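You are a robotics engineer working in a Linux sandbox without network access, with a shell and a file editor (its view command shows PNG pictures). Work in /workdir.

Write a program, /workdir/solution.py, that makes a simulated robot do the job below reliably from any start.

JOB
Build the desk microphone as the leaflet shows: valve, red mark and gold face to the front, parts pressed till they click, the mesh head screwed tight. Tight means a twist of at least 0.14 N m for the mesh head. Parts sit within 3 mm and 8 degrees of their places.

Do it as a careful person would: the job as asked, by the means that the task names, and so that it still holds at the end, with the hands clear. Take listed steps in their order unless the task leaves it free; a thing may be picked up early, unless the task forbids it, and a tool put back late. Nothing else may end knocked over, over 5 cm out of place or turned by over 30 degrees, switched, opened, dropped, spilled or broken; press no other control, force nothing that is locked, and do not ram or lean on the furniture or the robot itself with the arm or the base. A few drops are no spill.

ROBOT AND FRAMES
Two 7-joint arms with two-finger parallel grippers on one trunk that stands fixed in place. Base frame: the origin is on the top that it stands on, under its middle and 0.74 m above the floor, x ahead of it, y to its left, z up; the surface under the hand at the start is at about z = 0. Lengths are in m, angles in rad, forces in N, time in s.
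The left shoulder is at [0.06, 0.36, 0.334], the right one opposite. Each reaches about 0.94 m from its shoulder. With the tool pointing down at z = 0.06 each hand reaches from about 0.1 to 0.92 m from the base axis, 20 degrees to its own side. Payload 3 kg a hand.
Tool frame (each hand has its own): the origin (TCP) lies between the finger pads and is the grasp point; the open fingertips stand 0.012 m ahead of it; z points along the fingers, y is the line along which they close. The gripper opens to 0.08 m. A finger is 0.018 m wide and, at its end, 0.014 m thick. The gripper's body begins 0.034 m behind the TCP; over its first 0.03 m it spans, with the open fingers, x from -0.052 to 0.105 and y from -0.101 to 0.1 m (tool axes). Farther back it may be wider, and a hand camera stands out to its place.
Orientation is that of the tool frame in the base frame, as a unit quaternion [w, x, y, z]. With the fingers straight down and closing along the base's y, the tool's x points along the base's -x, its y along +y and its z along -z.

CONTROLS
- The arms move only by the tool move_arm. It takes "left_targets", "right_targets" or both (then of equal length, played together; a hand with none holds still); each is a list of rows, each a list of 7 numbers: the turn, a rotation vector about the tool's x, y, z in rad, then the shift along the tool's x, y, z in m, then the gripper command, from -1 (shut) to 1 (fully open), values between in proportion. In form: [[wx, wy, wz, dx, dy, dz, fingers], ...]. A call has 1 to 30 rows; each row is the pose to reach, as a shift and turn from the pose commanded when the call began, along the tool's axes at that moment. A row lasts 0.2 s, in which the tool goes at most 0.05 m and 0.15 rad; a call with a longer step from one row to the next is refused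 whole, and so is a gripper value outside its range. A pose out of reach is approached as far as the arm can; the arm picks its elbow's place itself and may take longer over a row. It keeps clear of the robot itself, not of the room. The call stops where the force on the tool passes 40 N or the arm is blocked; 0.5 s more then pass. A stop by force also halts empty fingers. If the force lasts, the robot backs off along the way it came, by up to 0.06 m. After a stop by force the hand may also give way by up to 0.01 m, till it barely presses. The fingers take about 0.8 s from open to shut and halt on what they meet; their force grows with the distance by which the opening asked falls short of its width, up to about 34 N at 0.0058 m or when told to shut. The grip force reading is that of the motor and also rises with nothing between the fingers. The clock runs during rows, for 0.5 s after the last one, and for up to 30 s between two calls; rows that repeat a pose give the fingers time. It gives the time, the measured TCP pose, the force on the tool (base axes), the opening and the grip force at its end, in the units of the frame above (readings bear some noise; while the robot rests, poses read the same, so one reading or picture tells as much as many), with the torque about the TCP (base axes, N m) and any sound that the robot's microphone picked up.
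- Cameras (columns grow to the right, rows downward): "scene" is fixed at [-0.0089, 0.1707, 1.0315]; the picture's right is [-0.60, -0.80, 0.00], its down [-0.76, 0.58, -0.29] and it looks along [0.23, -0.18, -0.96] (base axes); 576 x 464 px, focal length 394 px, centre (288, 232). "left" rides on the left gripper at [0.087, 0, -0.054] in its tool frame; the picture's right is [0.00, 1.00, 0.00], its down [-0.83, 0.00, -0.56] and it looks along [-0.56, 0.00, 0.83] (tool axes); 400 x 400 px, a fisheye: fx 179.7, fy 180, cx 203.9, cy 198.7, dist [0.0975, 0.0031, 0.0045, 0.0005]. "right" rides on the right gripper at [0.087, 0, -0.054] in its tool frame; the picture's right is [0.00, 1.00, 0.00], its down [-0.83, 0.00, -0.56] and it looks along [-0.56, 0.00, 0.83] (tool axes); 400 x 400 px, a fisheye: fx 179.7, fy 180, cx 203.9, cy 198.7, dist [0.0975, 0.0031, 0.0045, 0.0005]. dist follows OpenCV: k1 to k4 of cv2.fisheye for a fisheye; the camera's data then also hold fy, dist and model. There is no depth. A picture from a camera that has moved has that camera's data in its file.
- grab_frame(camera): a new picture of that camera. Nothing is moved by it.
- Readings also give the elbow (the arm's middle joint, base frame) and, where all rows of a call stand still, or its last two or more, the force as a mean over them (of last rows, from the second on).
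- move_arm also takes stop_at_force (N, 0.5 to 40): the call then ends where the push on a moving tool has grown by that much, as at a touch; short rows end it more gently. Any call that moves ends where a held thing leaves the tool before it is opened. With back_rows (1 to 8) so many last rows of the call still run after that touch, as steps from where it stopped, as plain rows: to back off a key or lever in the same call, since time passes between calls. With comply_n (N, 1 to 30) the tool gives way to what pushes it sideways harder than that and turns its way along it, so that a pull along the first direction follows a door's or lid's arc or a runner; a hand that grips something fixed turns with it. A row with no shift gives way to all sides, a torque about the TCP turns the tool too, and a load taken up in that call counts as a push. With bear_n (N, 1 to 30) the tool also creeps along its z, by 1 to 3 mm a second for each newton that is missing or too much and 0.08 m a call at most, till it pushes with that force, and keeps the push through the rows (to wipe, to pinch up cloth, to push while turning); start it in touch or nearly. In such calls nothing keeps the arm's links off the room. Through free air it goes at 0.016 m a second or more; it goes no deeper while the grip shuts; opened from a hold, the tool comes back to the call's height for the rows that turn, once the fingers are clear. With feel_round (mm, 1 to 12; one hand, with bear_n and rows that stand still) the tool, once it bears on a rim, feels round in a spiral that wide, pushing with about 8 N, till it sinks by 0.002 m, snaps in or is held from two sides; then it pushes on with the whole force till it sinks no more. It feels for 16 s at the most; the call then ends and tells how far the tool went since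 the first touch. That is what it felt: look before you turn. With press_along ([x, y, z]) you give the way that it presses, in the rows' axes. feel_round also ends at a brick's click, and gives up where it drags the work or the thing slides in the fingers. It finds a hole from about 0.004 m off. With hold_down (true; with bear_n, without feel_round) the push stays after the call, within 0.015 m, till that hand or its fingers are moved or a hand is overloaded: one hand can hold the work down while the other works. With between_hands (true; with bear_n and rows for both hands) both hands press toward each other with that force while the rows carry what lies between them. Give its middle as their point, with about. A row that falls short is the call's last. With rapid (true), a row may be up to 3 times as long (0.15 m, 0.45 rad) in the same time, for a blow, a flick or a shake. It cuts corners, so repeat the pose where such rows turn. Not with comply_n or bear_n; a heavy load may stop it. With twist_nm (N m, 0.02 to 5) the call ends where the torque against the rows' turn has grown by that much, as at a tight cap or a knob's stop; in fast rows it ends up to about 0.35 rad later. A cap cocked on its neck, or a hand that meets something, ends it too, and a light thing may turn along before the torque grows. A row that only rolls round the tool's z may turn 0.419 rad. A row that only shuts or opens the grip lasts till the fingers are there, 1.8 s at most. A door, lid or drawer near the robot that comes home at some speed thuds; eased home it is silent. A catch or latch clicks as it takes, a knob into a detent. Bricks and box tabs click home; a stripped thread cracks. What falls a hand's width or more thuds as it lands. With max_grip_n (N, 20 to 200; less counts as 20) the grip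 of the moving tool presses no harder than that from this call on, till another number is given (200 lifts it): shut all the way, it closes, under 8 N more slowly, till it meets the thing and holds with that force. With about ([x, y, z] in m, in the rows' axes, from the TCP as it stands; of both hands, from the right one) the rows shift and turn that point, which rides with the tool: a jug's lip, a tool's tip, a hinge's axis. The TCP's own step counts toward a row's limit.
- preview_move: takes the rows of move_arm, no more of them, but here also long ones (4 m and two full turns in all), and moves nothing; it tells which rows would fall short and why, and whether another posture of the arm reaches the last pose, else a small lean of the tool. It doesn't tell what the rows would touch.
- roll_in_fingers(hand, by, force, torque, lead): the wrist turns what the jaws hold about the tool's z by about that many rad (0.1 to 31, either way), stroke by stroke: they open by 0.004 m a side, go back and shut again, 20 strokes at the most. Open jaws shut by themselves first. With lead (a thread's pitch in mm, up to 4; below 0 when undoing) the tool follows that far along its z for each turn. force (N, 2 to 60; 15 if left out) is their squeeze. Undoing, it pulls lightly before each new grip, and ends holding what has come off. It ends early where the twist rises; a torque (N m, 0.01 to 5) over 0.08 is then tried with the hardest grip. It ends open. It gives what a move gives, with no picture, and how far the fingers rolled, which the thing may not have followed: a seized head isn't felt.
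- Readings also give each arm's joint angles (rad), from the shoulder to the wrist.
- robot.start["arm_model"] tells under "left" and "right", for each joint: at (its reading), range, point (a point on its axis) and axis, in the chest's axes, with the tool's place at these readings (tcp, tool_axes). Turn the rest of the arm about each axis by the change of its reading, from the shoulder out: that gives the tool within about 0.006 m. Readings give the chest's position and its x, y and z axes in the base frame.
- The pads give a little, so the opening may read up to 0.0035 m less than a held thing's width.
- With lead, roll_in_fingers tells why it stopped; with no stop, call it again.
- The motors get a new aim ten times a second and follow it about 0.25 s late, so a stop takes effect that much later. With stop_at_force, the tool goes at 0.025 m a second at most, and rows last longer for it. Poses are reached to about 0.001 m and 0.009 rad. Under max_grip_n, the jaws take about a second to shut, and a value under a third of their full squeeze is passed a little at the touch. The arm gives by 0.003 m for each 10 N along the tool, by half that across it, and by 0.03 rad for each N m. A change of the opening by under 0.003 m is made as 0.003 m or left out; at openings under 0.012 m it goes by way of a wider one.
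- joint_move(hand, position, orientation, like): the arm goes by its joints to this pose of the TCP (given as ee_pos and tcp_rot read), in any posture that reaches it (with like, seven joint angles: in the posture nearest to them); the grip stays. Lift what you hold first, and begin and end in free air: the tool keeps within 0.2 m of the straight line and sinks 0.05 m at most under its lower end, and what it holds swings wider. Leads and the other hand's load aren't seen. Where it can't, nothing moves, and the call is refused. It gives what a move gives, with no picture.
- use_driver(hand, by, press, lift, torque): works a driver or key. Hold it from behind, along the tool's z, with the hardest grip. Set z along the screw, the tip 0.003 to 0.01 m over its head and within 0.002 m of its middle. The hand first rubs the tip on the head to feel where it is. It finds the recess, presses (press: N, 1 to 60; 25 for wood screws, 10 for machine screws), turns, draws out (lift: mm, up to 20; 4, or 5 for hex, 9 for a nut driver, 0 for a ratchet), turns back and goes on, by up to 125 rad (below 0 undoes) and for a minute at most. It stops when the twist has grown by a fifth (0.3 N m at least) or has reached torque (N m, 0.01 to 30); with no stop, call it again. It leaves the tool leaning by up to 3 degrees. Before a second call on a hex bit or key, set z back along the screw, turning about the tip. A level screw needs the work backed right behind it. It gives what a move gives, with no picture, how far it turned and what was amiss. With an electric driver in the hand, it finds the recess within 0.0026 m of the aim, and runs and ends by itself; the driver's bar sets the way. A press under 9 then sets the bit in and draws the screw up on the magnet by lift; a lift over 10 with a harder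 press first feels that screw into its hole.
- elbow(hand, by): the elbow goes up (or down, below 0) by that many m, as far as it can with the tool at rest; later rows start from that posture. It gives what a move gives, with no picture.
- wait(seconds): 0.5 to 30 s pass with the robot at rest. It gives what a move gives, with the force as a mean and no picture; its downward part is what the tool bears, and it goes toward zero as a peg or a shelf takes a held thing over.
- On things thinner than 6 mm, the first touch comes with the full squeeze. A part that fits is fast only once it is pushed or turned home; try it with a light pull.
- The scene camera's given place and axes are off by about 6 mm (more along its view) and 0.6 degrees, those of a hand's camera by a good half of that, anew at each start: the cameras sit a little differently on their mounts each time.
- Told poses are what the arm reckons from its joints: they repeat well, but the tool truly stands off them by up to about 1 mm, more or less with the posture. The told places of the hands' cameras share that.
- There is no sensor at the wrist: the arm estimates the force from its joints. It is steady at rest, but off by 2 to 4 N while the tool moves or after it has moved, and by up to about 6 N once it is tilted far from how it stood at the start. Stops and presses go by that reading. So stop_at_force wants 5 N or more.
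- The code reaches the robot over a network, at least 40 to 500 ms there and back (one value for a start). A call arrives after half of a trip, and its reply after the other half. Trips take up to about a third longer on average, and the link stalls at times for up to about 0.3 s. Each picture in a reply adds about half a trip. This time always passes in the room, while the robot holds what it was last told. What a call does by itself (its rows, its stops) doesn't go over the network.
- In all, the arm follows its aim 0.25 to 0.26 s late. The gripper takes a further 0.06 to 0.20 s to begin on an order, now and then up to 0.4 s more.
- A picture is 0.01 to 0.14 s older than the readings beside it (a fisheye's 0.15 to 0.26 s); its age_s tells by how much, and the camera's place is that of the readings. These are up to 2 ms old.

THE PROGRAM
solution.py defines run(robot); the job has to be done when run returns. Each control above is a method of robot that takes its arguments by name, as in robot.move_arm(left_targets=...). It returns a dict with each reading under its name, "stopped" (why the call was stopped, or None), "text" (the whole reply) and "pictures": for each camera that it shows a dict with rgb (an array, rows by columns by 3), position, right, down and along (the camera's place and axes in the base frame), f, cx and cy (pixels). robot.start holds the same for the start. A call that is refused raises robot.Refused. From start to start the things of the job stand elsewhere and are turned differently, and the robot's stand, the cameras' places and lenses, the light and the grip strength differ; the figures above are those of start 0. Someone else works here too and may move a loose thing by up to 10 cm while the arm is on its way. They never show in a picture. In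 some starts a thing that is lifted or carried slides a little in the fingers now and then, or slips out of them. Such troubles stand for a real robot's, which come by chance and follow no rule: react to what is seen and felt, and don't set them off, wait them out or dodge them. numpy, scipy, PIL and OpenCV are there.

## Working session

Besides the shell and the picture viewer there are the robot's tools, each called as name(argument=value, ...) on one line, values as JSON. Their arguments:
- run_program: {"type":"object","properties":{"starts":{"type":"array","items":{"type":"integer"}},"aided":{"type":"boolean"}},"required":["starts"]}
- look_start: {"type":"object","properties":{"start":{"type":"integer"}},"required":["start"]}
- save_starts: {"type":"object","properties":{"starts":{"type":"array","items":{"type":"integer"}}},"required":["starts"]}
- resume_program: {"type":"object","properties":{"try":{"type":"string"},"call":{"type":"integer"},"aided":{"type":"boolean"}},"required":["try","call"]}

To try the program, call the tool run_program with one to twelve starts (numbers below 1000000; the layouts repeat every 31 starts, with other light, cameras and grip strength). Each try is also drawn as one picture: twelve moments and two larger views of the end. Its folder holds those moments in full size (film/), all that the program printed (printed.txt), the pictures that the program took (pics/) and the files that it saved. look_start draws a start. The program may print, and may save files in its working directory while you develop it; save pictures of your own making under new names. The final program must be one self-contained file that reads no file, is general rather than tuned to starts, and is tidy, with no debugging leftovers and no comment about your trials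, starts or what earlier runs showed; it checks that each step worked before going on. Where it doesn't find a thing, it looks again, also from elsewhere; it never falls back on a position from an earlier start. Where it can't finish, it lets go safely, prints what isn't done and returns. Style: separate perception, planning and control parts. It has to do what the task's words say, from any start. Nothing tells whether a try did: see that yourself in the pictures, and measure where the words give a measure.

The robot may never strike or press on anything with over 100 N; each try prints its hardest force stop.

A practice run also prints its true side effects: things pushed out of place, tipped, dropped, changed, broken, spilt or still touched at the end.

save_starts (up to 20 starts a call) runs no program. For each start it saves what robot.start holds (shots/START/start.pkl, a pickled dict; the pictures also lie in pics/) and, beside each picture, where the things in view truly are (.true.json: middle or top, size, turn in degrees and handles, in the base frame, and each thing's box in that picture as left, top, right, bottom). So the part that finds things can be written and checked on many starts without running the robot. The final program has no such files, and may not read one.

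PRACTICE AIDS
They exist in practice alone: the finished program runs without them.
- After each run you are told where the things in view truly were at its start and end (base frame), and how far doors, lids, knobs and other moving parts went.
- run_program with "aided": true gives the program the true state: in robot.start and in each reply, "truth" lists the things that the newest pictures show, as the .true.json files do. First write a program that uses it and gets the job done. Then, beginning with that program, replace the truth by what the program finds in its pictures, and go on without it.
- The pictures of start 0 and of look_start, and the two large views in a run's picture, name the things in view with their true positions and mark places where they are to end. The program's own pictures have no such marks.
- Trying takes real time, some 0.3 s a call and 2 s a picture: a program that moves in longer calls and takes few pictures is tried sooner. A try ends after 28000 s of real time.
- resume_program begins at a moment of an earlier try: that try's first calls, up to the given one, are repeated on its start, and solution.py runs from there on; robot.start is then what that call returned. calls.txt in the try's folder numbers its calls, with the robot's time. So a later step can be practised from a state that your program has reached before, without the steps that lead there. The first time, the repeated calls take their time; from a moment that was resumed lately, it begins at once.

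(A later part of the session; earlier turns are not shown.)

```bash
cd /workdir; cat src/4_planning.py
```

```text
# ======================================================================================
# Planning
# ======================================================================================

# The right arm as (offset, rise, twist) for each joint; the left arm is its mirror image.
LINKS = ((0, 0.333, 0), (0, 0, -90), (0, 0.316, 90), (0.0825, 0, 90),
         (-0.0825, 0.384, -90), (0, 0, 90), (0.088, 0, 90))
JOINT_SIGNS = np.array([1, 1, 1, -1, 1, -1, 1])
JOINT_ZEROS = np.array([0, 0, 0, 0, 0, math.pi, math.pi / 4])
JOINT_RANGES = np.array([(-2.862, 2.862), (-1.728, 1.728), (-2.862, 2.862), (0.105, 3.037),
                         (-2.862, 2.862), (-0.576, 3.124), (-3.648, 2.077)])
JOINT_RESERVE = 0.1
ARM_BASE = pose((0.06, -0.36, 0.001))
FLANGE_TO_TOOL = pose((0, 0, 0.207), (0, 0, 0.75 * math.pi))
MIRROR = np.diag([1.0, -1.0, 1.0, 1.0])
TOOL = 8  # index of the tool among an arm's frames

# Balls (x, y, z, radius) that fill each link, in its frame.
LINK_BALLS = (
    ((0, 0, 50, 72), (-80, 0, 40, 70), (0, 0, 100, 62)),
    ((0, -70, 0, 60), (0, -30, 0, 60), (0, -20, -60, 60), (0, 0, -120, 58), (0, 0, -170, 56)),
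    ((0, 0, 30, 60), (0, 0, 70, 60), (0, -60, 20, 60), (0, -120, 0, 58), (0, -170, 0, 56)),
    ((0, 0, -60, 55), (0, 0, -100, 57), (40, 20, -30, 55), (82, 60, 0, 52), (82, 20, 0, 55)),
    ((0, 0, 20, 55), (0, 0, 60, 52), (-40, 30, 20, 55), (-82, 95, 0, 57), (-82, 60, 0, 55)),
    ((0, 40, 0, 50), (0, 80, 0, 50), (0, 0, -220, 57), (0, 40, -180, 45), (0, 70, -140, 35),
     (0, 85, -100, 33), (0, 90, -60, 35)),
    ((0, 0, 10, 50), (45, 0, 0, 45), (88, 35, 0, 47), (88, -10, 0, 47)),
    ((0, 0, 75, 46), (30, 30, 80, 25), (50, 50, 85, 20)),
)
GRIPPER_BALLS = (
    [(x, y, -46, 12) for x in (-9, 9) for y in range(-90, 91, 18)]
    + [(0, y, -76, 25) for y in (-77, -55, 55, 77)] + [(0, y, -80, 30) for y in (-26, 0, 26)]
    + [(x, y, -92, 16) for x in (-7, 7) for y in (-88, -66, 66, 88)]
    + [(-41, y, z, 12) for y in (-11, 11) for z in (-50, -68)]
    + [(88, 0, -58, 20), (62, 0, -72, 8), (44, 0, -79, 8)]
)

REST_POSTURE = np.array([0.6, -0.35, -0.6, 1.55, 0.0, 1.7, 0.0])  # high above the bench
EASY_POSTURE = np.array([0.9, 0.0, 0.0, 2.3, 0.0, 0.8, 0.0])
POSTURE_WEIGHTS = np.array([0.5, 0.5, 0.7, 0.1, 0.7, 0.2, 0.15])
AMPLE = 0.02  # more slack than this is no better
FAR = 0.04


def other_hand(hand):
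    return HANDS[1 - HANDS.index(hand)]


def link_pose(index, angle):
    offset, rise, twist = LINKS[index]
    ct, st = math.cos(math.radians(twist)), math.sin(math.radians(twist))
    c, s, one = np.cos(angle), np.sin(angle), np.ones_like(angle)
    rows = ((c, -s, 0 * one, offset * one), (s * ct, c * ct, -st * one, -rise * st * one),
            (s * st, c * st, ct * one, rise * ct * one), (0 * one, 0 * one, 0 * one, one))
    return np.stack([np.stack(row, -1) for row in rows], -2)


def arm_frames(hand, joints):
    """Poses of the base, the seven links and the tool, for one posture or many."""
    angles = np.asarray(joints) * JOINT_SIGNS + JOINT_ZEROS
    frames = [np.broadcast_to(ARM_BASE, angles.shape[:-1] + (4, 4))]
    for index in range(7):
        frames.append(frames[-1] @ link_pose(index, angles[..., index]))
    frames = np.stack(frames + [frames[-1] @ FLANGE_TO_TOOL], -3)
    if hand == "left":
        frames = MIRROR @ frames
        frames[..., TOOL, :, :] = frames[..., TOOL, :, :] @ MIRROR
    return frames


def postures(hand, tool, step=0.12):
    """Postures that reach a tool pose, on four branches for each angle of the last joint.

    The order is the same for every pose; rows that are out of reach hold NaN.
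    """
    tool = MIRROR @ tool @ MIRROR if hand == "left" else tool
    low, high = JOINT_RANGES[:, 0] + JOINT_RESERVE, JOINT_RANGES[:, 1] - JOINT_RESERVE
    q7 = np.arange(low[6] + 0.01, high[6], step) + JOINT_ZEROS[6]
    wrist = tool @ inverse(FLANGE_TO_TOOL) @ inverse(link_pose(6, q7))
    shoulder = ARM_BASE[:3, 3] + UP * LINKS[0][1]
    span = np.einsum("nji,nj->ni", wrist[:, :3, :3], shoulder - wrist[:, :3, 3])
    bend, upper, fore = LINKS[3][0], LINKS[2][1], LINKS[4][1]
    first, second = math.hypot(upper, bend), math.hypot(fore, bend)
    found = []
    with np.errstate(invalid="ignore"):
        q4 = (-math.atan2(bend, upper) - math.atan2(bend, fore)
              - np.arccos((length(span) ** 2 - first ** 2 - second ** 2) / (2 * first * second)))
        across = bend - bend * np.cos(q4) - upper * np.sin(q4)
        along = bend * np.sin(q4) - upper * np.cos(q4) - fore
        roll = np.arcsin(span[:, 2] / across)
        for q5 in (roll, math.pi - roll):
            q6 = np.arctan2(along, across * np.cos(q5)) - np.arctan2(span[:, 1], span[:, 0])
            lower = link_pose(3, q4) @ link_pose(4, q5) @ link_pose(5, q6)
            turn = wrist[:, :3, :3] @ lower[:, :3, :3].transpose(0, 2, 1)
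            for sign in (1, -1):
                q1 = np.arctan2(sign * turn[:, 1, 2], sign * turn[:, 0, 2])
                q3 = np.arctan2(sign * turn[:, 2, 1], -sign * turn[:, 2, 0])
                found.append(np.stack([q1, sign * np.arccos(turn[:, 2, 2]), q3, q4, q5, q6, q7], 1))
    middle = JOINT_RANGES.mean(1)
    joints = middle + wrapped((np.vstack(found) - JOINT_ZEROS) * JOINT_SIGNS - middle)
    joints[~((joints > low) & (joints < high)).all(1)] = np.nan
    return joints


def tool_balls(gap):
    """Balls (in metres) that fill the gripper, opened by gap."""
    side = gap / 2 / MM
    fingers = [(x, sign * (side + out), z, radius) for sign in (1, -1) for x, out, z, radius in
               ((-2, 7, 5, 7), (2, 7, 5, 7), (0, 8, -7, 9), (0, 14, -20, 11), (0, 14, -31, 12))]
    return np.array(GRIPPER_BALLS + fingers) * MM


def filling_balls(body):
    """Balls that fill a body's solids roughly, in the axes that its pose is given in."""
    balls = []
    for solid in body.solids:
        half = solid.extent
        radius = max(min(half), 3 * MM)
        steps = [np.linspace(-1, 1, math.ceil(max(h - radius, 0) / radius * 1.5) + 1) * max(h - radius, 0)
                 for h in half]
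        centres = np.stack(np.meshgrid(*steps), -1).reshape(-1, 3)
        centres = centres[solid.distance(carried(solid.pose, centres)) < -0.8 * min(min(half), radius)]
        balls.append(np.column_stack([carried(body.pose @ solid.pose, centres), np.full(len(centres), radius)]))
    return np.vstack(balls)


ARM_BALLS = np.array([ball for balls in LINK_BALLS for ball in balls]) * MM
BALL_LINKS = np.array([link for link, balls in enumerate(LINK_BALLS) for _ in balls])


def arm_centres(frames):
    local = np.column_stack([ARM_BALLS[:, :3], np.ones(len(ARM_BALLS))])
    return np.einsum("...kij,kj->...ki", frames[..., BALL_LINKS, :3, :], local)


def gap_between(centres, radii, other_centres, other_radii):
    """The least distance between two sets of balls, for each posture."""
    other_centres = np.broadcast_to(other_centres, centres.shape[:-2] + other_centres.shape[-2:])
    square = ((centres ** 2).sum(-1)[..., None] + (other_centres ** 2).sum(-1)[..., None, :]
              - 2 * centres @ np.swapaxes(other_centres, -1, -2))
    return (np.sqrt(np.maximum(square, 0)) - radii[:, None] - other_radii).min((-1, -2))


class Space:
    """What one arm has to keep clear of. Slack is the distance left beyond the safety margins."""

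    def __init__(self, hand, obstacles, other_joints, gap, load=None, barred=()):
        self.hand, self.obstacles = hand, obstacles
        self.barred = barred  # tool poses that the robot would not go to
        self.bounds = np.array([body.bounds() for body in obstacles])
        self.tool = tool_balls(gap)
        self.load = np.zeros((0, 4)) if load is None else filling_balls(load)
        frames = arm_frames(other_hand(hand), other_joints)
        other_tool = tool_balls(0.08)[::3]
        self.other_centres = np.vstack([arm_centres(frames), carried(frames[TOOL], other_tool[:, :3])])
        self.other_radii = np.concatenate([ARM_BALLS[:, 3], other_tool[:, 3] + 0.01])

    def distance(self, centres, radii):
        """The balls' least distance from the obstacles, for each posture; far ones are left out."""
        least = np.full(centres.shape[:-2], FAR)
        low, high = (centres - radii[:, None]).min((0, 1)), (centres + radii[:, None]).max((0, 1))
        near = length(np.maximum(np.maximum(self.bounds[:, 0] - high, low - self.bounds[:, 1]), 0)) < FAR
        for index in np.flatnonzero(near):
            least = np.minimum(least, (self.obstacles[index].distance(centres) - radii).min(-1))
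        return least

    def tool_slack(self, tools):
        """Slack of the gripper and its load alone, for tool poses."""
        balls = np.vstack([self.tool, self.load])
        centres = np.einsum("nij,kj->nki", tools[:, :3, :3], balls[:, :3]) + tools[:, None, :3, 3]
        radii, body, own = balls[:, 3], slice(len(GRIPPER_BALLS)), slice(len(self.tool))
        return np.min([self.distance(centres, radii) - 0.003,
                       (centres[:, body, 2] - radii[body]).min(-1) - 0.004,
                       20 * (centres[:, own, 2] - radii[own]).min(-1),
                       (MAST.distance(centres) - radii).min(-1) - 0.004,
                       (MAST_BRACKET.distance(centres) - radii).min(-1) + 0.001,
                       (ARM_GUARDS.distance(centres[:, own]) - radii[own]).min(-1) - 0.002], 0)

    def bars(self, tool):
        return any(np.less(apart(tool, barred), (0.03, 0.12)).all() for barred in self.barred)

    def arm_slack(self, joints):
        """Slack of the links against the room, and of the whole arm against the robot."""
        frames = arm_frames(self.hand, joints)
        centres, radii = arm_centres(frames), ARM_BALLS[:, 3]
        tools, balls = frames[:, TOOL], np.vstack([self.tool, self.load])
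        gripper = np.einsum("nij,kj->nki", tools[:, :3, :3], balls[:, :3]) + tools[:, None, :3, 3]
        moving, outer, inner, fore = BALL_LINKS >= 3, BALL_LINKS >= 5, BALL_LINKS <= 2, BALL_LINKS == 5
        return np.min([
            self.distance(centres[:, moving], radii[moving]) - 0.015,
            (centres[:, moving, 2] - radii[moving]).min(-1) - 0.02,
            (MAST.distance(centres[:, moving]) - radii[moving]).min(-1) - 0.008,
            (MAST_BRACKET.distance(centres[:, moving]) - radii[moving]).min(-1) - 0.004,
            (ARM_GUARDS.distance(centres[:, outer]) - radii[outer]).min(-1) - 0.002,
            gap_between(centres[:, moving], radii[moving], self.other_centres, self.other_radii) - 0.012,
            gap_between(gripper, balls[:, 3], self.other_centres, self.other_radii) - 0.012,
            gap_between(centres[:, outer], radii[outer], centres[:, inner], radii[inner]) - 0.012,
            gap_between(gripper, balls[:, 3], centres[:, inner], radii[inner]) - 0.012,
            gap_between(gripper, balls[:, 3], centres[:, fore], radii[fore]) - 0.002], 0)

    def slack(self, joints):
        joints = np.atleast_2d(joints)
        tools = arm_frames(self.hand, joints)[:, TOOL]
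        slack = np.minimum(self.arm_slack(joints), self.tool_slack(tools))
        balls = np.vstack([self.tool, self.load])
        lowest = (tools[:, 2, :3] @ balls[:, :3].T + tools[:, 2, 3:] - balls[:, 3]).min(-1)
        return np.minimum(slack, lowest - 0.01)

    def stroke(self, tools, near=None):
        """The best posture to begin a straight move through tool poses: (cost, slack, posture)."""
        joints = np.stack([postures(self.hand, tool) for tool in tools])
        smooth = np.abs(np.diff(joints, axis=0)).max((0, 2), initial=0) < 0.5
        joints = joints[:, smooth & ~np.isnan(joints).any((0, 2))]
        if not joints.shape[1]:
            return math.inf, -math.inf, None
        slack = self.arm_slack(joints.reshape(-1, 7)).reshape(joints.shape[:2]).min(0)
        reserve = np.minimum(joints - JOINT_RANGES[:, 0], JOINT_RANGES[:, 1] - joints).min((0, 2))
        cost = (slack_cost(slack) + 0.25 * np.abs(joints[0] - EASY_POSTURE) @ POSTURE_WEIGHTS
                + 2 * np.maximum(0.35 - reserve, 0))
        if near is not None:
            cost += 0.1 * np.abs(joints[0] - near).sum(1)
        best = cost.argmin()
        return cost[best], slack[best], joints[0, best]

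    def passable(self, start, goal, least):
        count = max(2, math.ceil(np.abs(goal - start).max() / 0.03))
        line = start + np.linspace(0, 1, count + 1)[:, None] * (goal - start)
        from_ends = np.minimum(np.abs(line - start).max(1), np.abs(line - goal).max(1))
        return bool((self.slack(line) >= least + np.minimum(0.04 * from_ends, 0.008)).all())

    def route(self, start, goal):
        """Postures that lead from start to goal by straight joint moves, or None."""
        if self.slack(start)[0] < -0.006:
            return self.route_from_above(start, goal)
        least = min(0.0, *self.slack([start, goal])) - 0.001
        if self.passable(start, goal, least):
            return [goal]
        random = np.random.default_rng(0)
        trees = [[(start, None)], [(goal, None)]]
        low, high = JOINT_RANGES[:, 0] + JOINT_RESERVE, JOINT_RANGES[:, 1] - JOINT_RESERVE
        for attempt in range(400):
            grown, facing = trees[attempt % 2], trees[1 - attempt % 2]
            if attempt < 16:
                root = grown[0][0]
                aim = self.nearest(raised(arm_frames(self.hand, root)[TOOL], 0.04 * (1 + attempt // 2)), root)
            else:
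                aim = grown[random.integers(len(grown))][0] + random.normal(0, random.uniform(0.1, 0.6), 7)
            if aim is None or self.slack(aim := np.clip(aim, low, high))[0] < 0.005:
                continue
            parent = min(grown, key=lambda node: length(node[0] - aim))
            if not self.passable(parent[0], aim, least):
                continue
            grown.append((aim, parent))
            for partner in sorted(facing, key=lambda node: length(node[0] - aim))[:2]:
                if self.passable(aim, partner[0], least):
                    ends = (grown[-1], partner) if attempt % 2 == 0 else (partner, grown[-1])
                    return self.shortened(lineage(ends[0])[::-1] + lineage(ends[1]), least)[1:]
        return None

    def route_from_above(self, start, goal):
        """A route that first rises straight out of what may stand around the tool."""
        tool, rise = arm_frames(self.hand, start)[TOOL], [start]
        for height in np.arange(0.02, 0.25, 0.02):
            if (posture := self.nearest(raised(tool, height), rise[-1])) is None:
                break
            rise.append(posture)
            if self.slack(posture)[0] >= 0:
                onward = self.route(posture, goal)
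                return onward and rise[1:] + onward
        return None

    def nearest(self, tool, joints):
        """The posture nearest to joints that reaches a tool pose, or None."""
        options = postures(self.hand, tool, 0.04)
        options = options[~np.isnan(options).any(1)]
        return options[length(options - joints).argmin()] if len(options) else None

    def shortened(self, path, least):
        short = [0]
        while short[-1] < len(path) - 1:
            here = short[-1]
            short.append(next((k for k in range(len(path) - 1, here + 1, -1)
                               if self.passable(path[here], path[k], least)), here + 1))
        return [path[k] for k in short]


def lineage(node):
    return [node[0]] + (lineage(node[1]) if node[1] else [])


def slack_cost(slack):
    return 2 * (np.maximum(AMPLE - slack, 0) / AMPLE) ** 2 + 3 * np.maximum(1 - slack / MM, 0)


def direct_legs(hand, start, goal):
    """Splits a straight joint move into legs on which the tool stays near its own straight line."""
    share = np.linspace(0, 1, 13)[:, None]
    track = arm_frames(hand, start + share * (goal - start))[:, TOOL, :3, 3]
    bow = length(track - track[0] - share * (track[-1] - track[0])).max()
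    sag = min(track[0, 2], track[-1, 2]) - track[:, 2].min()
    if bow < 0.12 and sag < 0.03:
        return [goal]
    middle = (start + goal) / 2
    return direct_legs(hand, start, middle) + direct_legs(hand, middle, goal)


def tool_pose(position, yaw, pitch=0.0):
    """Fingers down, the camera trailing the heading yaw; pitch swings the fingers toward that heading."""
    return pose(position, (0, 0, yaw)) @ pose(turn=(0, math.pi - pitch, 0))


def look_pose(target, distance, heading, tilt, ahead):
    """The tool pose from which the camera sees a target. Angles are in degrees.

    The line of sight has that heading and that tilt from straight down; it lies ahead of the fingers' direction.
    """
    heading, tilt, ahead = np.radians([heading, tilt, ahead])
    tool = tool_pose((0, 0, 0), heading, tilt - ahead)
    sight = tool_pose((0, 0, 0), heading, tilt)[:3, 2]
    return pose(target - distance * sight - carried(tool, CAMERA[:3, 3])) @ tool


PITCHES = np.radians([0, 10, -10, 20, -20, 25, 30, -30, -40, 40, -50, -55])
LOOK_HEIGHT = 0.105     # at this height the fingers pass over every loose part
HOVER = 0.025           # how far a carried part stays above what takes it
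PARKING_SPOTS = [np.array([x, y]) for x in np.arange(0.18, 0.41, 0.02) for y in np.arange(-0.22, 0.25, 0.02)]


@dataclass
class Stroke:
    """A straight way down: from a posture at some height to the tool pose low."""
    low: np.ndarray
    height: float
    posture: np.ndarray = None
    cost: float = math.inf
    slack: float = -math.inf


def pick_opening(hold):
    return min(0.08, (hold.width + 16) * MM)


def release_opening(hold):
    return min(0.08, (hold.width + 10) * MM)


def grip_pose(hold, heading, pitch):
    """The tool in the part's frame. A leaning finger is drawn back, so that its tip stays where it was."""
    dip = max(12 * math.cos(pitch) + 9 * abs(math.sin(pitch)) - 12, 0)
    back = pose(np.array([-6 * math.sin(pitch) - hold.setback, 0, dip]) * MM)
    return pose(np.array(hold.point) * MM, (0, 0, math.radians(heading))) @ back @ tool_pose((0, 0, 0), 0, pitch)


def best_stroke(space, low, height, near=None, least=-0.003):
    tools = np.array([raised(low, height * share) for share in (1, 0.66, 0.33, 0)])
    tool_slack = space.tool_slack(tools).min()
    if tool_slack < least or space.bars(low):
        return Stroke(low, height)
    cost, arm_slack, posture = space.stroke(tools[[0, 3]] if height < 0.1 else tools, near)
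    if arm_slack < least:
        return Stroke(low, height)
    return Stroke(low, height, posture, cost + float(slack_cost(tool_slack)), min(tool_slack, arm_slack))


def cheapest(options):
    return min(options, key=lambda option: option.cost)


@dataclass
class Transfer:
    """How a hand takes a part and where it sets it down."""
    hand: str = None
    hold: Hold = None
    take: Stroke = None
    target: np.ndarray = None
    cost: float = math.inf


def plan_transfer(part, hold, source, targets, spaces):
    """The best way to take a part at source and set it at one of the targets, given two spaces for each hand."""
    best = Transfer()
    for pitch, (source_space, target_space) in itertools.product(PITCHES, spaces):
        shallow = pitch > 0 and not hold.flat  # the camera then tells distances badly
        if (lean_cost := (9 if shallow else 3) * pitch ** 2) >= best.cost:
            continue
        grips = [grip_pose(hold, heading, pitch) for heading in hold.headings]
        rise = max(0.05, LOOK_HEIGHT - (source @ grips[0])[2, 3])
        takes = [best_stroke(source_space, source @ grip, rise) for grip in grips]
        for target in targets:
            if cheapest(takes).cost + lean_cost >= best.cost:
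                break
            sets = [best_stroke(target_space, target @ grip, part.entry * MM + HOVER) for grip in grips]
            for take, set_down in zip(takes, sets) if part.keyed else itertools.product(takes, sets):
                if (cost := take.cost + set_down.cost + lean_cost) < best.cost:
                    cost += 0.08 * np.abs(take.posture - set_down.posture).sum()
                    best = cheapest([best, Transfer(source_space.hand, hold, take, target, cost)])
    return best


def righted(thing, spots, share):
    """Poses in which a fallen part drops upright on a spot, leaning by a share of the angle that would tip it."""
    half_height, radius = -thing.rest[0, 3], thing.rest[2, 3]
    rim = pose((radius, 0, 0))
    tipped = rim @ pose(turn=(0, share * math.atan2(radius, half_height), 0)) @ inverse(rim) @ inverse(thing.rest)
    return [standing(*spot, yaw) @ tipped for spot in spots for yaw in np.radians(np.arange(0, 360, 30))]


def plan_setting(part, held, target, space, near):
    """The best way down to target for a part that sits in the tool's frame at held."""
    yaws = [0] if part.keyed else np.radians(ANY_SIDE)
    return cheapest(best_stroke(space, target @ standing(0, 0, yaw) @ inverse(held), part.entry * MM + HOVER,
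                                near, least=-0.005) for yaw in yaws)


def probe_offsets(part):
    """Where to try a part that meets a rim: along the camera's heading, where it is least sure, and across."""
    step = 0.8 if part is BOARD else 1.1
    offsets = [(along * step, across * 1.3) for across, count in ((0, 4.2), (1, 2.5), (-1, 2.5), (2, 0), (-2, 0))
               for along in range(-int(count / step), int(count / step) + 1)]
    return np.array(sorted(offsets, key=lambda offset: math.hypot(offset[0] / 2, offset[1]))) * MM


def parking_spots(obstacles, count):
    """The places on the bench that have the most room around them."""
    points = np.column_stack([PARKING_SPOTS, np.full(len(PARKING_SPOTS), 0.01)])
    room = np.min([body.distance(points) for body in [*obstacles, MAST, ARM_GUARDS]], 0)
    spots = []
    for index in np.argsort(-room):
        if room[index] > 0.05 and all(length(points[index, :2] - spot) > 0.05 for spot in spots):
            spots.append(points[index, :2])
    return spots[:count]


@dataclass
class Sweep:
    """A way down with the tool upright, and how far the last joint may turn the tool on from there."""
    hand: str = None
    stroke: Stroke = None
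    span: float = 0.0
    cost: float = math.inf


def spun(hand, joints, angle):
    """The posture with the tool turned about its z by the last joint alone."""
    return joints + np.eye(7)[6] * (angle if hand == "right" else -angle)


def plan_sweep(space, point, front):
    """The best posture for turning something at a point, with the camera near the heading front."""
    angles, best = np.arange(17) * 0.1, Sweep()
    low, high = JOINT_RANGES[6] + (JOINT_RESERVE, -JOINT_RESERVE)
    for turn in np.radians(np.arange(-180, 180, 15)):
        stroke = best_stroke(space, tool_pose(point, front + turn), 0.045)
        if stroke.posture is None:
            continue
        joints = np.array([spun(space.hand, space.nearest(stroke.low, stroke.posture), angle) for angle in angles])
        free = (low < joints[:, 6]) & (joints[:, 6] < high) & (space.slack(joints) > -0.001)
        span = 0.1 * (np.argmin([*free, False]) - 1)
        if span >= 0.9:
            best = cheapest([best, Sweep(space.hand, stroke, span, stroke.cost + 0.5 * abs(turn) - 2 * span)])
    return best
```

```bash
cd /workdir; cat src/5_control.py; sed -n 1,330p src/6_job.py
```

```text
# ======================================================================================
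# Control
# ======================================================================================

REFUSED = "the robot refused the move"
FELL_SHORT = "the pose is out of reach"
GRIP_STIFFNESS = 34 / 0.0058  # N for each metre by which the opening asked falls short of the thing's width
ARM_GIVE = np.array([0.15, 0.15, 0.3]) * MM  # for each newton on the tool, along its axes


class Trouble(Exception):
    """A step went wrong in a way that calls for a fresh look and another try."""


class Defect(Exception):
    """The work is faulty in a way that another try would not mend."""


def brief(stopped):
    """The gist of the robot's words on why it stopped."""
    return stopped.split(": ", 1)[-1].split(";")[0]


class Rig:
    """The robot and its latest readings."""

    def __init__(self, robot):
        self.robot, self.readings = robot, robot.start
        self.latched = 0  # latches heard to take, less those heard to come loose
        self.arms = {hand: Arm(self, hand) for hand in HANDS}

    def call(self, control, **arguments):
        self.readings = getattr(self.robot, control)(**arguments)
        self.listen(self.readings)
        return self.readings

    def listen(self, reply):
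        sounds = str(reply.get("heard", ""))
        self.latched += sounds.count("snap") - sounds.count("pop")

    def picture(self, camera):
        self.call("wait", seconds=0.5)
        reply = self.robot.grab_frame(camera=camera)
        self.listen(reply)
        return {**reply["pictures"][camera], "camera": camera}


class Arm:
    """One arm. aim is the tool pose last commanded, which the robot holds to within its friction."""

    def __init__(self, rig, hand):
        self.rig, self.hand = rig, hand
        self.aim, self.opening = self.tool, self.gap
        self.mount = np.eye(4)  # takes the camera's told pose to its true one
        self.load = None        # the held body, in the tool's frame
        self.gripped = None     # the same, as it sat when the fingers closed
        self.barred = []        # tool poses that the robot would not go to

    def reading(self, name):
        return self.rig.readings[f"{self.hand}_{name}"]

    @property
    def tool(self):
        w, x, y, z = self.reading("tcp_rot")
        return pose(self.reading("ee_pos"), Rotation.from_quat([x, y, z, w]).as_rotvec())

    @property
    def joints(self):
        return np.array(self.reading("joint angles"))

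    @property
    def gap(self):
        return self.reading("finger_gap")

    @property
    def force(self):
        return np.array(self.reading("wrist_force"))

    def row(self, tool):
        change = inverse(self.aim) @ tool
        fingers = min(1.0, max(-1.0, self.opening / 0.04 - 1))
        return [*map(float, turn_of(change)), *map(float, change[:3, 3]), float(fingers)]

    def play(self, tools, **options):
        """Runs one call through tool poses on a straight line. Returns why it stopped, or None."""
        reply = self.rig.call("move_arm", **{f"{self.hand}_targets": [self.row(t) for t in tools]}, **options)
        stopped = reply["stopped"] or (FELL_SHORT if f"{self.hand} hand out of reach" in reply["text"] else None)
        if not stopped:
            self.aim = tools[-1]
        elif "on the row's line" in stopped:
            way = (tools[-1] - self.aim)[:3, 3]
            self.aim = between(self.aim, tools[-1], (self.tool - self.aim)[:3, 3] @ way / (way @ way + 1e-12))
        else:
            self.aim = self.tool
        return stopped

    def move(self, goal, speed, **options):
        """Moves the tool straight to a pose. Returns why it stopped, or None."""
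        shift, turn = apart(goal, self.aim)
        count = max(1, math.ceil(shift / (0.2 * speed)), math.ceil(turn / 0.06))
        tools = [between(self.aim, goal, k / count) for k in range(1, count + 1)]
        for first in range(0, count, 30):
            if stopped := self.play(tools[first:first + 30], **options):
                if stopped == FELL_SHORT:
                    self.barred.append(goal)
                return stopped
        return None

    def rise(self, height, speed=0.08, **options):
        return self.move(raised(self.aim, height), speed, **options)

    def settle(self, goal, speed, **options):
        """Moves to a pose and makes up for what the tool then still stands off it."""
        stopped = self.move(goal, speed, **options)
        error = (self.tool - goal)[:3, 3]
        if not stopped and length(error) > 0.5 * MM:
            self.aim = pose(0.8 * error) @ goal
            stopped = self.move(goal, speed)
        return stopped

    def fingers(self, opening, rows=1, **options):
        self.opening = opening
        return self.play([self.aim] * rows, **options)

    def push(self, force):
        """Presses straight down harder by a force, and gives way to what clearly pushes sideways."""
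        aside, axes = self.force[:2], self.aim[:3, :3]
        change = np.append(unit(aside) * max(length(aside) - 2, 0), -force)
        return self.move(pose(axes @ (ARM_GIVE * (change @ axes))) @ self.aim, 0.01)

    def ease(self):
        """Takes the aim back to where the tool stands, so that it presses no more."""
        return self.move(pose((self.tool - self.aim)[:3, 3]) @ self.aim, 0.02)

    def swing(self, joints, tool=None):
        """Moves by the joints to a posture, or to a tool pose near it. Returns why it stopped, or None."""
        tool = arm_frames(self.hand, joints)[TOOL] if tool is None else tool
        x, y, z, w = Rotation.from_matrix(tool[:3, :3]).as_quat().tolist()
        try:
            reply = self.rig.call("joint_move", hand=self.hand, position=tool[:3, 3].tolist(),
                                  orientation=[w, x, y, z], like=np.asarray(joints).tolist())
        except self.rig.robot.Refused:
            note('refused', hand=self.hand, start=self.joints, goal=joints, other=self.rig.arms[other_hand(self.hand)].joints)  #DEV
            return REFUSED
        self.aim = self.tool if reply["stopped"] else tool
        return reply["stopped"]

    def follow(self, path):
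        """Moves through postures. Returns why it stopped, or None."""
        for goal in path:
            for leg in direct_legs(self.hand, self.joints, goal):
                stopped = self.swing(leg)
                if stopped == REFUSED:
                    steps = np.linspace(self.joints, leg, 5)[1:]
                    stopped = next(filter(None, map(self.swing, steps)), None)
                if stopped:
                    return stopped
        return None

    def look(self):
        """A fresh view from this hand's camera."""
        picture = self.rig.picture(self.hand)
        return View(picture, self.mount, [Body(gripper_solids(self.gap), self.tool), *ROBOT_BODY])
# ======================================================================================
# The job
# ======================================================================================

LOOSE_PARTS = [part for part in STEPS if not part.slot]
MOVABLE = [FOOT, *LOOSE_PARTS, *FALLEN]

# Stand-ins for what has not been found yet.
UNSEEN_PARTS = Body([Block(250, -50, 0, 85, 440, 880)])
UNSEEN_LEAFLET = Body([Block(560, 0, 0, 266, 380, 1200)])
UNSEEN_RACK = Body([Block(315, -400, 0, 180, 60, 220), *(solid.moved(standing(0.315, -0.255)) for solid in ROOM)])


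class Bench:
    """What is known of the things on the bench."""

    def __init__(self):
        self.places = {}        # of the things that stand on the bench or in the rack
        self.fitted = {}        # poses of the parts on the microphone, in the foot's frame
        self.last_seen = {}     # for things whose place is lost: near where to look first
        self.fell = set()       # parts that may have fallen over
        self.latches = 0        # how many should be heard to hold, with the parts fitted so far
        self.held = None
        self.foot_moved = False

    def find(self, thing, place):
        self.places[thing] = place
        self.last_seen.pop(thing.itself, None)
        self.foot_moved &= thing is not FOOT

    def lose(self, thing):
        """Notes that a thing is no longer where it stood."""
        self.last_seen[thing.itself] = self.places[thing][:3, 3]
        if thing is FOOT:
            self.foot_moved = True
        else:
            del self.places[thing]

    def place(self, thing):
        return self.places[FOOT] @ self.fitted[thing] if thing in self.fitted else self.places[thing]

    def seat(self, part):
        return self.places[FOOT] @ pose(np.array(part.seat) * MM)

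    def shape(self, thing):
        """The thing as it now looks: the foot comes with the parts on it."""
        if thing is not FOOT:
            return thing
        return replace(FOOT, solids=FOOT.solids + [solid.moved(place) for part, place in self.fitted.items()
                                                   for solid in part.solids])

    def missing(self):
        known = [thing.itself for thing in (*self.places, *self.fitted, self.held) if thing]
        return [FOOT] * self.foot_moved + [part for part in STEPS if part not in known]

    def lying(self, part):
        """The part's fallen form if it lies on its side, else None."""
        return next((thing for thing in FALLEN if thing.part is part and thing in self.places), None)

    def bodies(self, *without):
        left_out = (*without, *self.fitted) if FOOT in without else without
        return [thing.at(self.place(thing)) for thing in (*self.places, *self.fitted) if thing not in left_out]

    def surroundings(self, *without):
        room = Body(ROOM, self.places[RACK]) if RACK in self.places else UNSEEN_RACK
        return self.bodies(*without) + [Body([solid], room.pose) for solid in room.solids]

    def obstacles(self, *without):
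        bodies = self.surroundings(*without)
        if LEAFLET not in self.places:
            bodies.append(UNSEEN_LEAFLET)
        if self.missing():
            bodies.append(UNSEEN_PARTS)
        if SCREEN in self.places and len(self.fitted) < STEPS.index(SCREEN):
            bodies.append(Body(SCREEN_BERTH, self.places[SCREEN]))
        if self.foot_moved:
            top = self.shape(FOOT).at(np.eye(4)).bounds()[1][2]
            bodies.append(Body([Round(0, 0, 0, top / MM, 160)], self.places[FOOT]))
        return bodies


class Pilot:
    """Takes the arms about, clear of everything on the bench."""

    SLIDE_ROOM = 15 * MM

    def __init__(self, rig, bench):
        self.arms, self.bench = rig.arms, bench

    def space(self, arm):
        """The arm's room as things stand. A held part gets room below it, in case it slides."""
        other, load = self.arms[other_hand(arm.hand)], arm.load
        if load:
            load = Body(load.solids + [solid.moved(pose(-UP * self.SLIDE_ROOM)) for solid in load.solids], load.pose)
        return Space(arm.hand, self.bench.obstacles(), other.joints, arm.opening, load, arm.barred)

    def free_space(self, arm, gap, *without):
        """The room of the bare arm once it has the bench to itself."""
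        return Space(arm.hand, self.bench.obstacles(*without), REST_POSTURE, gap, barred=arm.barred)

    def travel(self, arm, posture):
        path = self.space(arm).route(arm.joints, posture)
        path = fake_drop(self, arm, path)  #DEV
        stopped = arm.follow(path) if path else REFUSED
        if stopped:
            raise Trouble(f"the {arm.hand} arm did not get through: {brief(stopped)}")

    def rest(self, arm):
        if np.abs(arm.joints - REST_POSTURE).max() > 0.1:
            self.travel(arm, REST_POSTURE)

    def take_turn(self, arm):
        """Clears the bench for one arm."""
        self.rest(self.arms[other_hand(arm.hand)])

    def approach(self, arm, stroke):
        """Goes to the top of a stroke. One that cannot be got to is barred for later plans."""
        self.take_turn(arm)
        try:
            self.travel(arm, stroke.posture)
        except Trouble as trouble:
            if REFUSED in str(trouble):
                arm.barred.append(stroke.low)
            raise

    def reach(self, arm, tool):
        """Goes to a tool pose if it is clear. Returns whether it got there."""
        stroke = best_stroke(self.space(arm), tool, 0, arm.joints, least=0)
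        if stroke.posture is None:
            return False
        try:
            self.travel(arm, stroke.posture)
        except Trouble as trouble:
            log('TROUBLE', trouble)  #DEV
            return False
        return True


class Scout:
    """Finds the things with the hands' cameras and keeps the bench's record of them true."""

    OVERVIEWS = ({"right": (0.24, -0.22), "left": (0.24, 0.18)}, {"right": (0.27, -0.32), "left": (0.27, 0.02)})
    CALIBRATION_LOOKS = ((0.19, 0, 25, 20), (0.19, 70, 25, 25), (0.17, 140, 20, 15), (0.23, 70, 10, 5),
                         (0.17, -30, 35, 30), (0.2, 105, 15, 15), (0.2, 35, 30, 10), (0.22, -60, 20, 20))
    SEARCH_SPOTS = [np.array([x, y, 0.02]) for x in (0.16, 0.34) for y in (0.22, -0.04, -0.3)]
    ACROSS_RACK = (0, 15, -15, 180, 165, -165)  # headings from which the flat parts show their faces

    def __init__(self, pilot):
        self.pilot, self.arms, self.bench = pilot, pilot.arms, pilot.bench

    def survey(self):
        """Measures both cameras and finds everything."""
        overviews = self.find_landmarks()
        views = [view for arm in self.arms.values() for view in self.calibrate(arm)]
        views += [View(view.picture, arm.mount, view.blockers) for arm, view in overviews]
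        rack = filled_rack(self.bench.places[RACK])
        if view := self.peek(carried(rack.pose, UP * 0.03), headings=self.ACROSS_RACK):
            views.append(view)
            rack.pose = fit_along_rack(view, rack).pose
        found = fit(nearest_views(views, rack), rack, freedom(3 * MM, 1 * MM, yaw=0.003))
        log('rack', rack.pose, found.pose, found.support)  #DEV
        self.note_rack(found.pose)
        self.locate_missing(views)

    def note_rack(self, place):
        self.bench.places[RACK] = place
        self.bench.places.update({part: in_slot(part, place) for part in STEPS if part.slot})

    def find_landmarks(self):
        """Finds the foot, the leaflet and the rack from high above the bench. Returns the arms' views."""
        overviews = []
        for spots in self.OVERVIEWS:
            for hand, spot in spots.items():
                if self.pilot.reach(arm := self.arms[hand], tool_pose((*spot, 0.31), 0)):
                    overviews.append((arm, arm.look()))
            views = [view for _, view in overviews]
            foot, rack = search(views, [FOOT], ROBOT_BODY).get(FOOT), search_rack(views)
            leaflets = colour_peaks(views, LEAFLET, ROBOT_BODY, 1)
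            log('landmarks', *[x for f in (foot, rack) if f for x in (f.pose, f.support)], *(leaflets[0] if leaflets else ()))  #DEV
            if foot and rack and leaflets and min(foot.support, rack.support) > 0.4:
                self.bench.places.update({FOOT: foot.pose, LEAFLET: leaflets[0][1]})
                self.note_rack(rack.pose)
                return overviews
        raise Trouble("the foot, the rack or the leaflet is not to be seen")

    def calibrate(self, arm):
        """Measures how a hand's camera sits on its mount, from looks at the foot. Returns those views."""
        self.pilot.take_turn(arm)
        foot, views, pads = self.bench.places[FOOT], [], []
        side = -1 if arm.hand == "left" else 1
        for distance, heading, tilt, ahead in self.CALIBRATION_LOOKS:
            tool = look_pose(carried(foot, UP * 0.028), distance, side * heading, tilt, ahead)
            if len(views) < 5 and self.pilot.reach(arm, tool):
                views.append(arm.look())
                pads.append(Body(finger_pads(arm.gap), arm.tool))
        found = fit_mount(views, foot, pads) if len(views) >= 4 else None
        if found: log('calibrated', arm.hand, arm.mount @ found.mount, 'foot', found.pose, found.support, len(views))  #DEV
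        if not found or found.support < 0.72:
            raise Trouble(f"the {arm.hand} camera's views of the foot do not agree")
        arm.mount, self.bench.places[FOOT] = arm.mount @ found.mount, found.pose
        return [view.remounted(found.mount) for view in views]

    def peek(self, target, earlier=(), headings=range(0, 360, 45), arms=()):
        """A slanting view of a point, away from where the earlier views were taken; None if out of reach."""
        in_the_way = [body for body in ROBOT_BODY + self.bench.bodies() if body.distance(target) > 0.015]
        options = []
        for arm in arms or [arm for arm in self.arms.values() if arm.load] or self.arms.values():
            space = Space(arm.hand, self.bench.obstacles(), REST_POSTURE, arm.opening, arm.load)
            for distance, heading, (tilt, ahead) in itertools.product((0.2, 0.28, 0.4), headings, ((25, 20), (40, 25))):
                tool = look_pose(target, distance, heading, tilt, ahead)
                eye = carried(tool, CAMERA[:3, 3])
                if any(body.hides(target[None], eye, 0.005)[0] for body in in_the_way):
                    continue
                stroke = best_stroke(space, tool, 0, arm.joints, least=0)
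                repeats = sum(length(view.eye - eye) < 0.08 for view in earlier)
                if stroke.posture is not None:
                    options.append((stroke.cost + 2 * repeats + 20 * distance - tilt / 20, arm, tool))
        for _, arm, tool in sorted(options, key=lambda option: option[0])[:3]:
            self.pilot.take_turn(arm)
            if self.pilot.reach(arm, tool):
                return self.look(arm)
        return None

    def look(self, arm):
        """A view that knows what the held part hides."""
        view = arm.look()
        return view.behind([Body(arm.load.solids, arm.tool @ arm.load.pose)]) if arm.load else view

    def search(self, things, views):
        """Looks for things all over the bench and notes the places that are sure. Returns the doubtful places."""
        shapes = {self.bench.shape(thing): thing for thing in things}
        shapes.update({thing: thing for thing in FALLEN if thing.part in things and thing.part in self.bench.fell})
        views = [view.behind(self.bench.bodies(*things)) for view in views]
        doubtful = []
        for shape, found in search(views, shapes, ROBOT_BODY + self.bench.surroundings(*things)).items():
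            log('search', shape.name, found.pose, found.support, found.colour, found.close)  #DEV
            views_needed = 0 if shapes[shape] is FOOT else 2 if shape.itself in self.bench.fell else 1
            if (found.support >= 0.6 and found.close >= views_needed
                    or found.support >= 0.4 and found.merit >= 0.62 and found.close >= 3):
                self.bench.find(shapes[shape], found.pose)
            elif found.merit >= 0.42:
                doubtful.append(carried(found.pose, UP * 0.03))
        return doubtful

    def locate_missing(self, views=()):
        """Finds every thing whose place is not known: looks closer at doubtful places, then all over the bench."""
        views, visited = list(views), []
        hints = [np.append(self.bench.last_seen[thing][:2], 0.02)
                 for thing in self.bench.missing() if thing in self.bench.last_seen]
        spots = hints + sorted(self.SEARCH_SPOTS, key=lambda spot: sum(length(spot - hint) for hint in hints))
        while self.bench.missing():
            doubtful = self.search(self.bench.missing(), views) if views else []
            targets = [spot for spot in doubtful if sum(length(spot - other) < 0.03 for other in visited) < 3]
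            if not targets and self.bench.missing():
                if not spots:
                    self.start_afresh()
                targets = [spots.pop(0)]
            for target in targets:
                visited.append(target)
                if view := self.peek(target, views):
                    views.append(view)
                    self.drop_moved(view)

    def start_afresh(self):
        """A thing that is nowhere to be seen may have been taken for another one, so all are to be found anew."""
        names = ", ".join(thing.name for thing in self.bench.missing())
        self.bench.fell.update(self.bench.missing())
        for thing in LOOSE_PARTS + FALLEN:
            if thing in self.bench.places:
                self.bench.lose(thing)
        raise Trouble(f"not to be seen: {names}")

    def drop_moved(self, view, target=None):
        """Refines the target's place and forgets those of things near by that have left them. Returns these things."""
        moved = []
        for thing, place in self.bench.places.items():
            if thing not in MOVABLE or thing is not target and length(place[:3, 3] - view.eye) > 0.3:
                continue
            clear = view.behind(self.bench.bodies(thing) + [part.at(self.bench.place(part))
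                                                            for part in self.bench.fitted if thing is FOOT])
            found = fit_near(clear, thing, place)
            in_sight = found.count >= 20 and clear.sees(carried(place, UP[None] * thing.levels[-1] * MM))[0]
            if thing is target or found.support < 0.3 and in_sight: log('   check', thing.name, found.pose, found.support, found.count)  #DEV
            if thing is target and found.support >= (0.45 if thing is FOOT else 0.33):
                self.bench.places[thing] = best_turn([clear], thing, found.pose) if thing is PLATE else found.pose
            elif thing is target and found.count >= 12 or in_sight and found.support < 0.2:
                moved.append(thing)
        for thing in moved:
            self.bench.lose(thing)
        return [thing.itself for thing in moved]

    def check_things(self, view, target=None):
        """Refines the target's place. Trouble if it or a thing near by has been moved."""
        if moved := self.drop_moved(view, target):
            self.search(moved, [view])
            raise Trouble("no longer in its place: " + ", ".join(thing.name for thing in moved))

    def see_standing(self, arm, part):
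        """Where a part stands that is about to be taken, by a fresh look."""
        view = arm.look()
        note('standing', part=part.name, hand=arm.hand, mount=arm.mount, place=self.bench.places[part])  #DEV
        self.check_things(view, part)
        place = self.bench.places[part]
        if not part.slot:
            return place
        found = fit_racked(view.behind(self.bench.bodies(part)), part, upright(place))
        log('   racked', found.pose, found.support, found.count)  #DEV
        if found.support < 0.3:
            raise Trouble(f"the {part.name} is not in the rack")
        tipped = lean_of(found.pose) > 2 * part.lean + 0.03
        self.bench.places[part] = found.pose if tipped else upright(found.pose, 6 * MM)
        return self.bench.places[part]

    def see_between_fingers(self, arm, part):
        """Like see_standing, from close by. The shallower the view, the less it tells of the part's distance."""
        before, place = self.bench.places[part], self.see_standing(arm, part)
        sight = unit(place[:3, 3] - carried(arm.tool, CAMERA[:3, 3]))
        level, doubt = unit(sight * (1, 1, 0)), 0.2 / (0.2 + sight[2] ** 2)
        return pose(doubt * ((before - place)[:3, 3] @ level) * level) @ place

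    def see_face(self, arm, part):
        """Measures a flat part's place along the rack, which the hand cannot see once it stands over the part."""
        place = self.bench.places[part]
        target = carried(place, UP * part.levels[0] * MM)
        if view := self.peek(target, headings=self.ACROSS_RACK, arms=[arm]):
            found = fit_along_rack(view.behind(self.bench.bodies(part)), part.at(place @ pose(turn=(0, part.lean, 0))))
            log('   face', found.pose, found.support, found.count, view.eye * 1000)  #DEV
            if found.support >= 0.5:
                self.bench.places[part] = pose((found.pose - place)[:3, 3]) @ place
```

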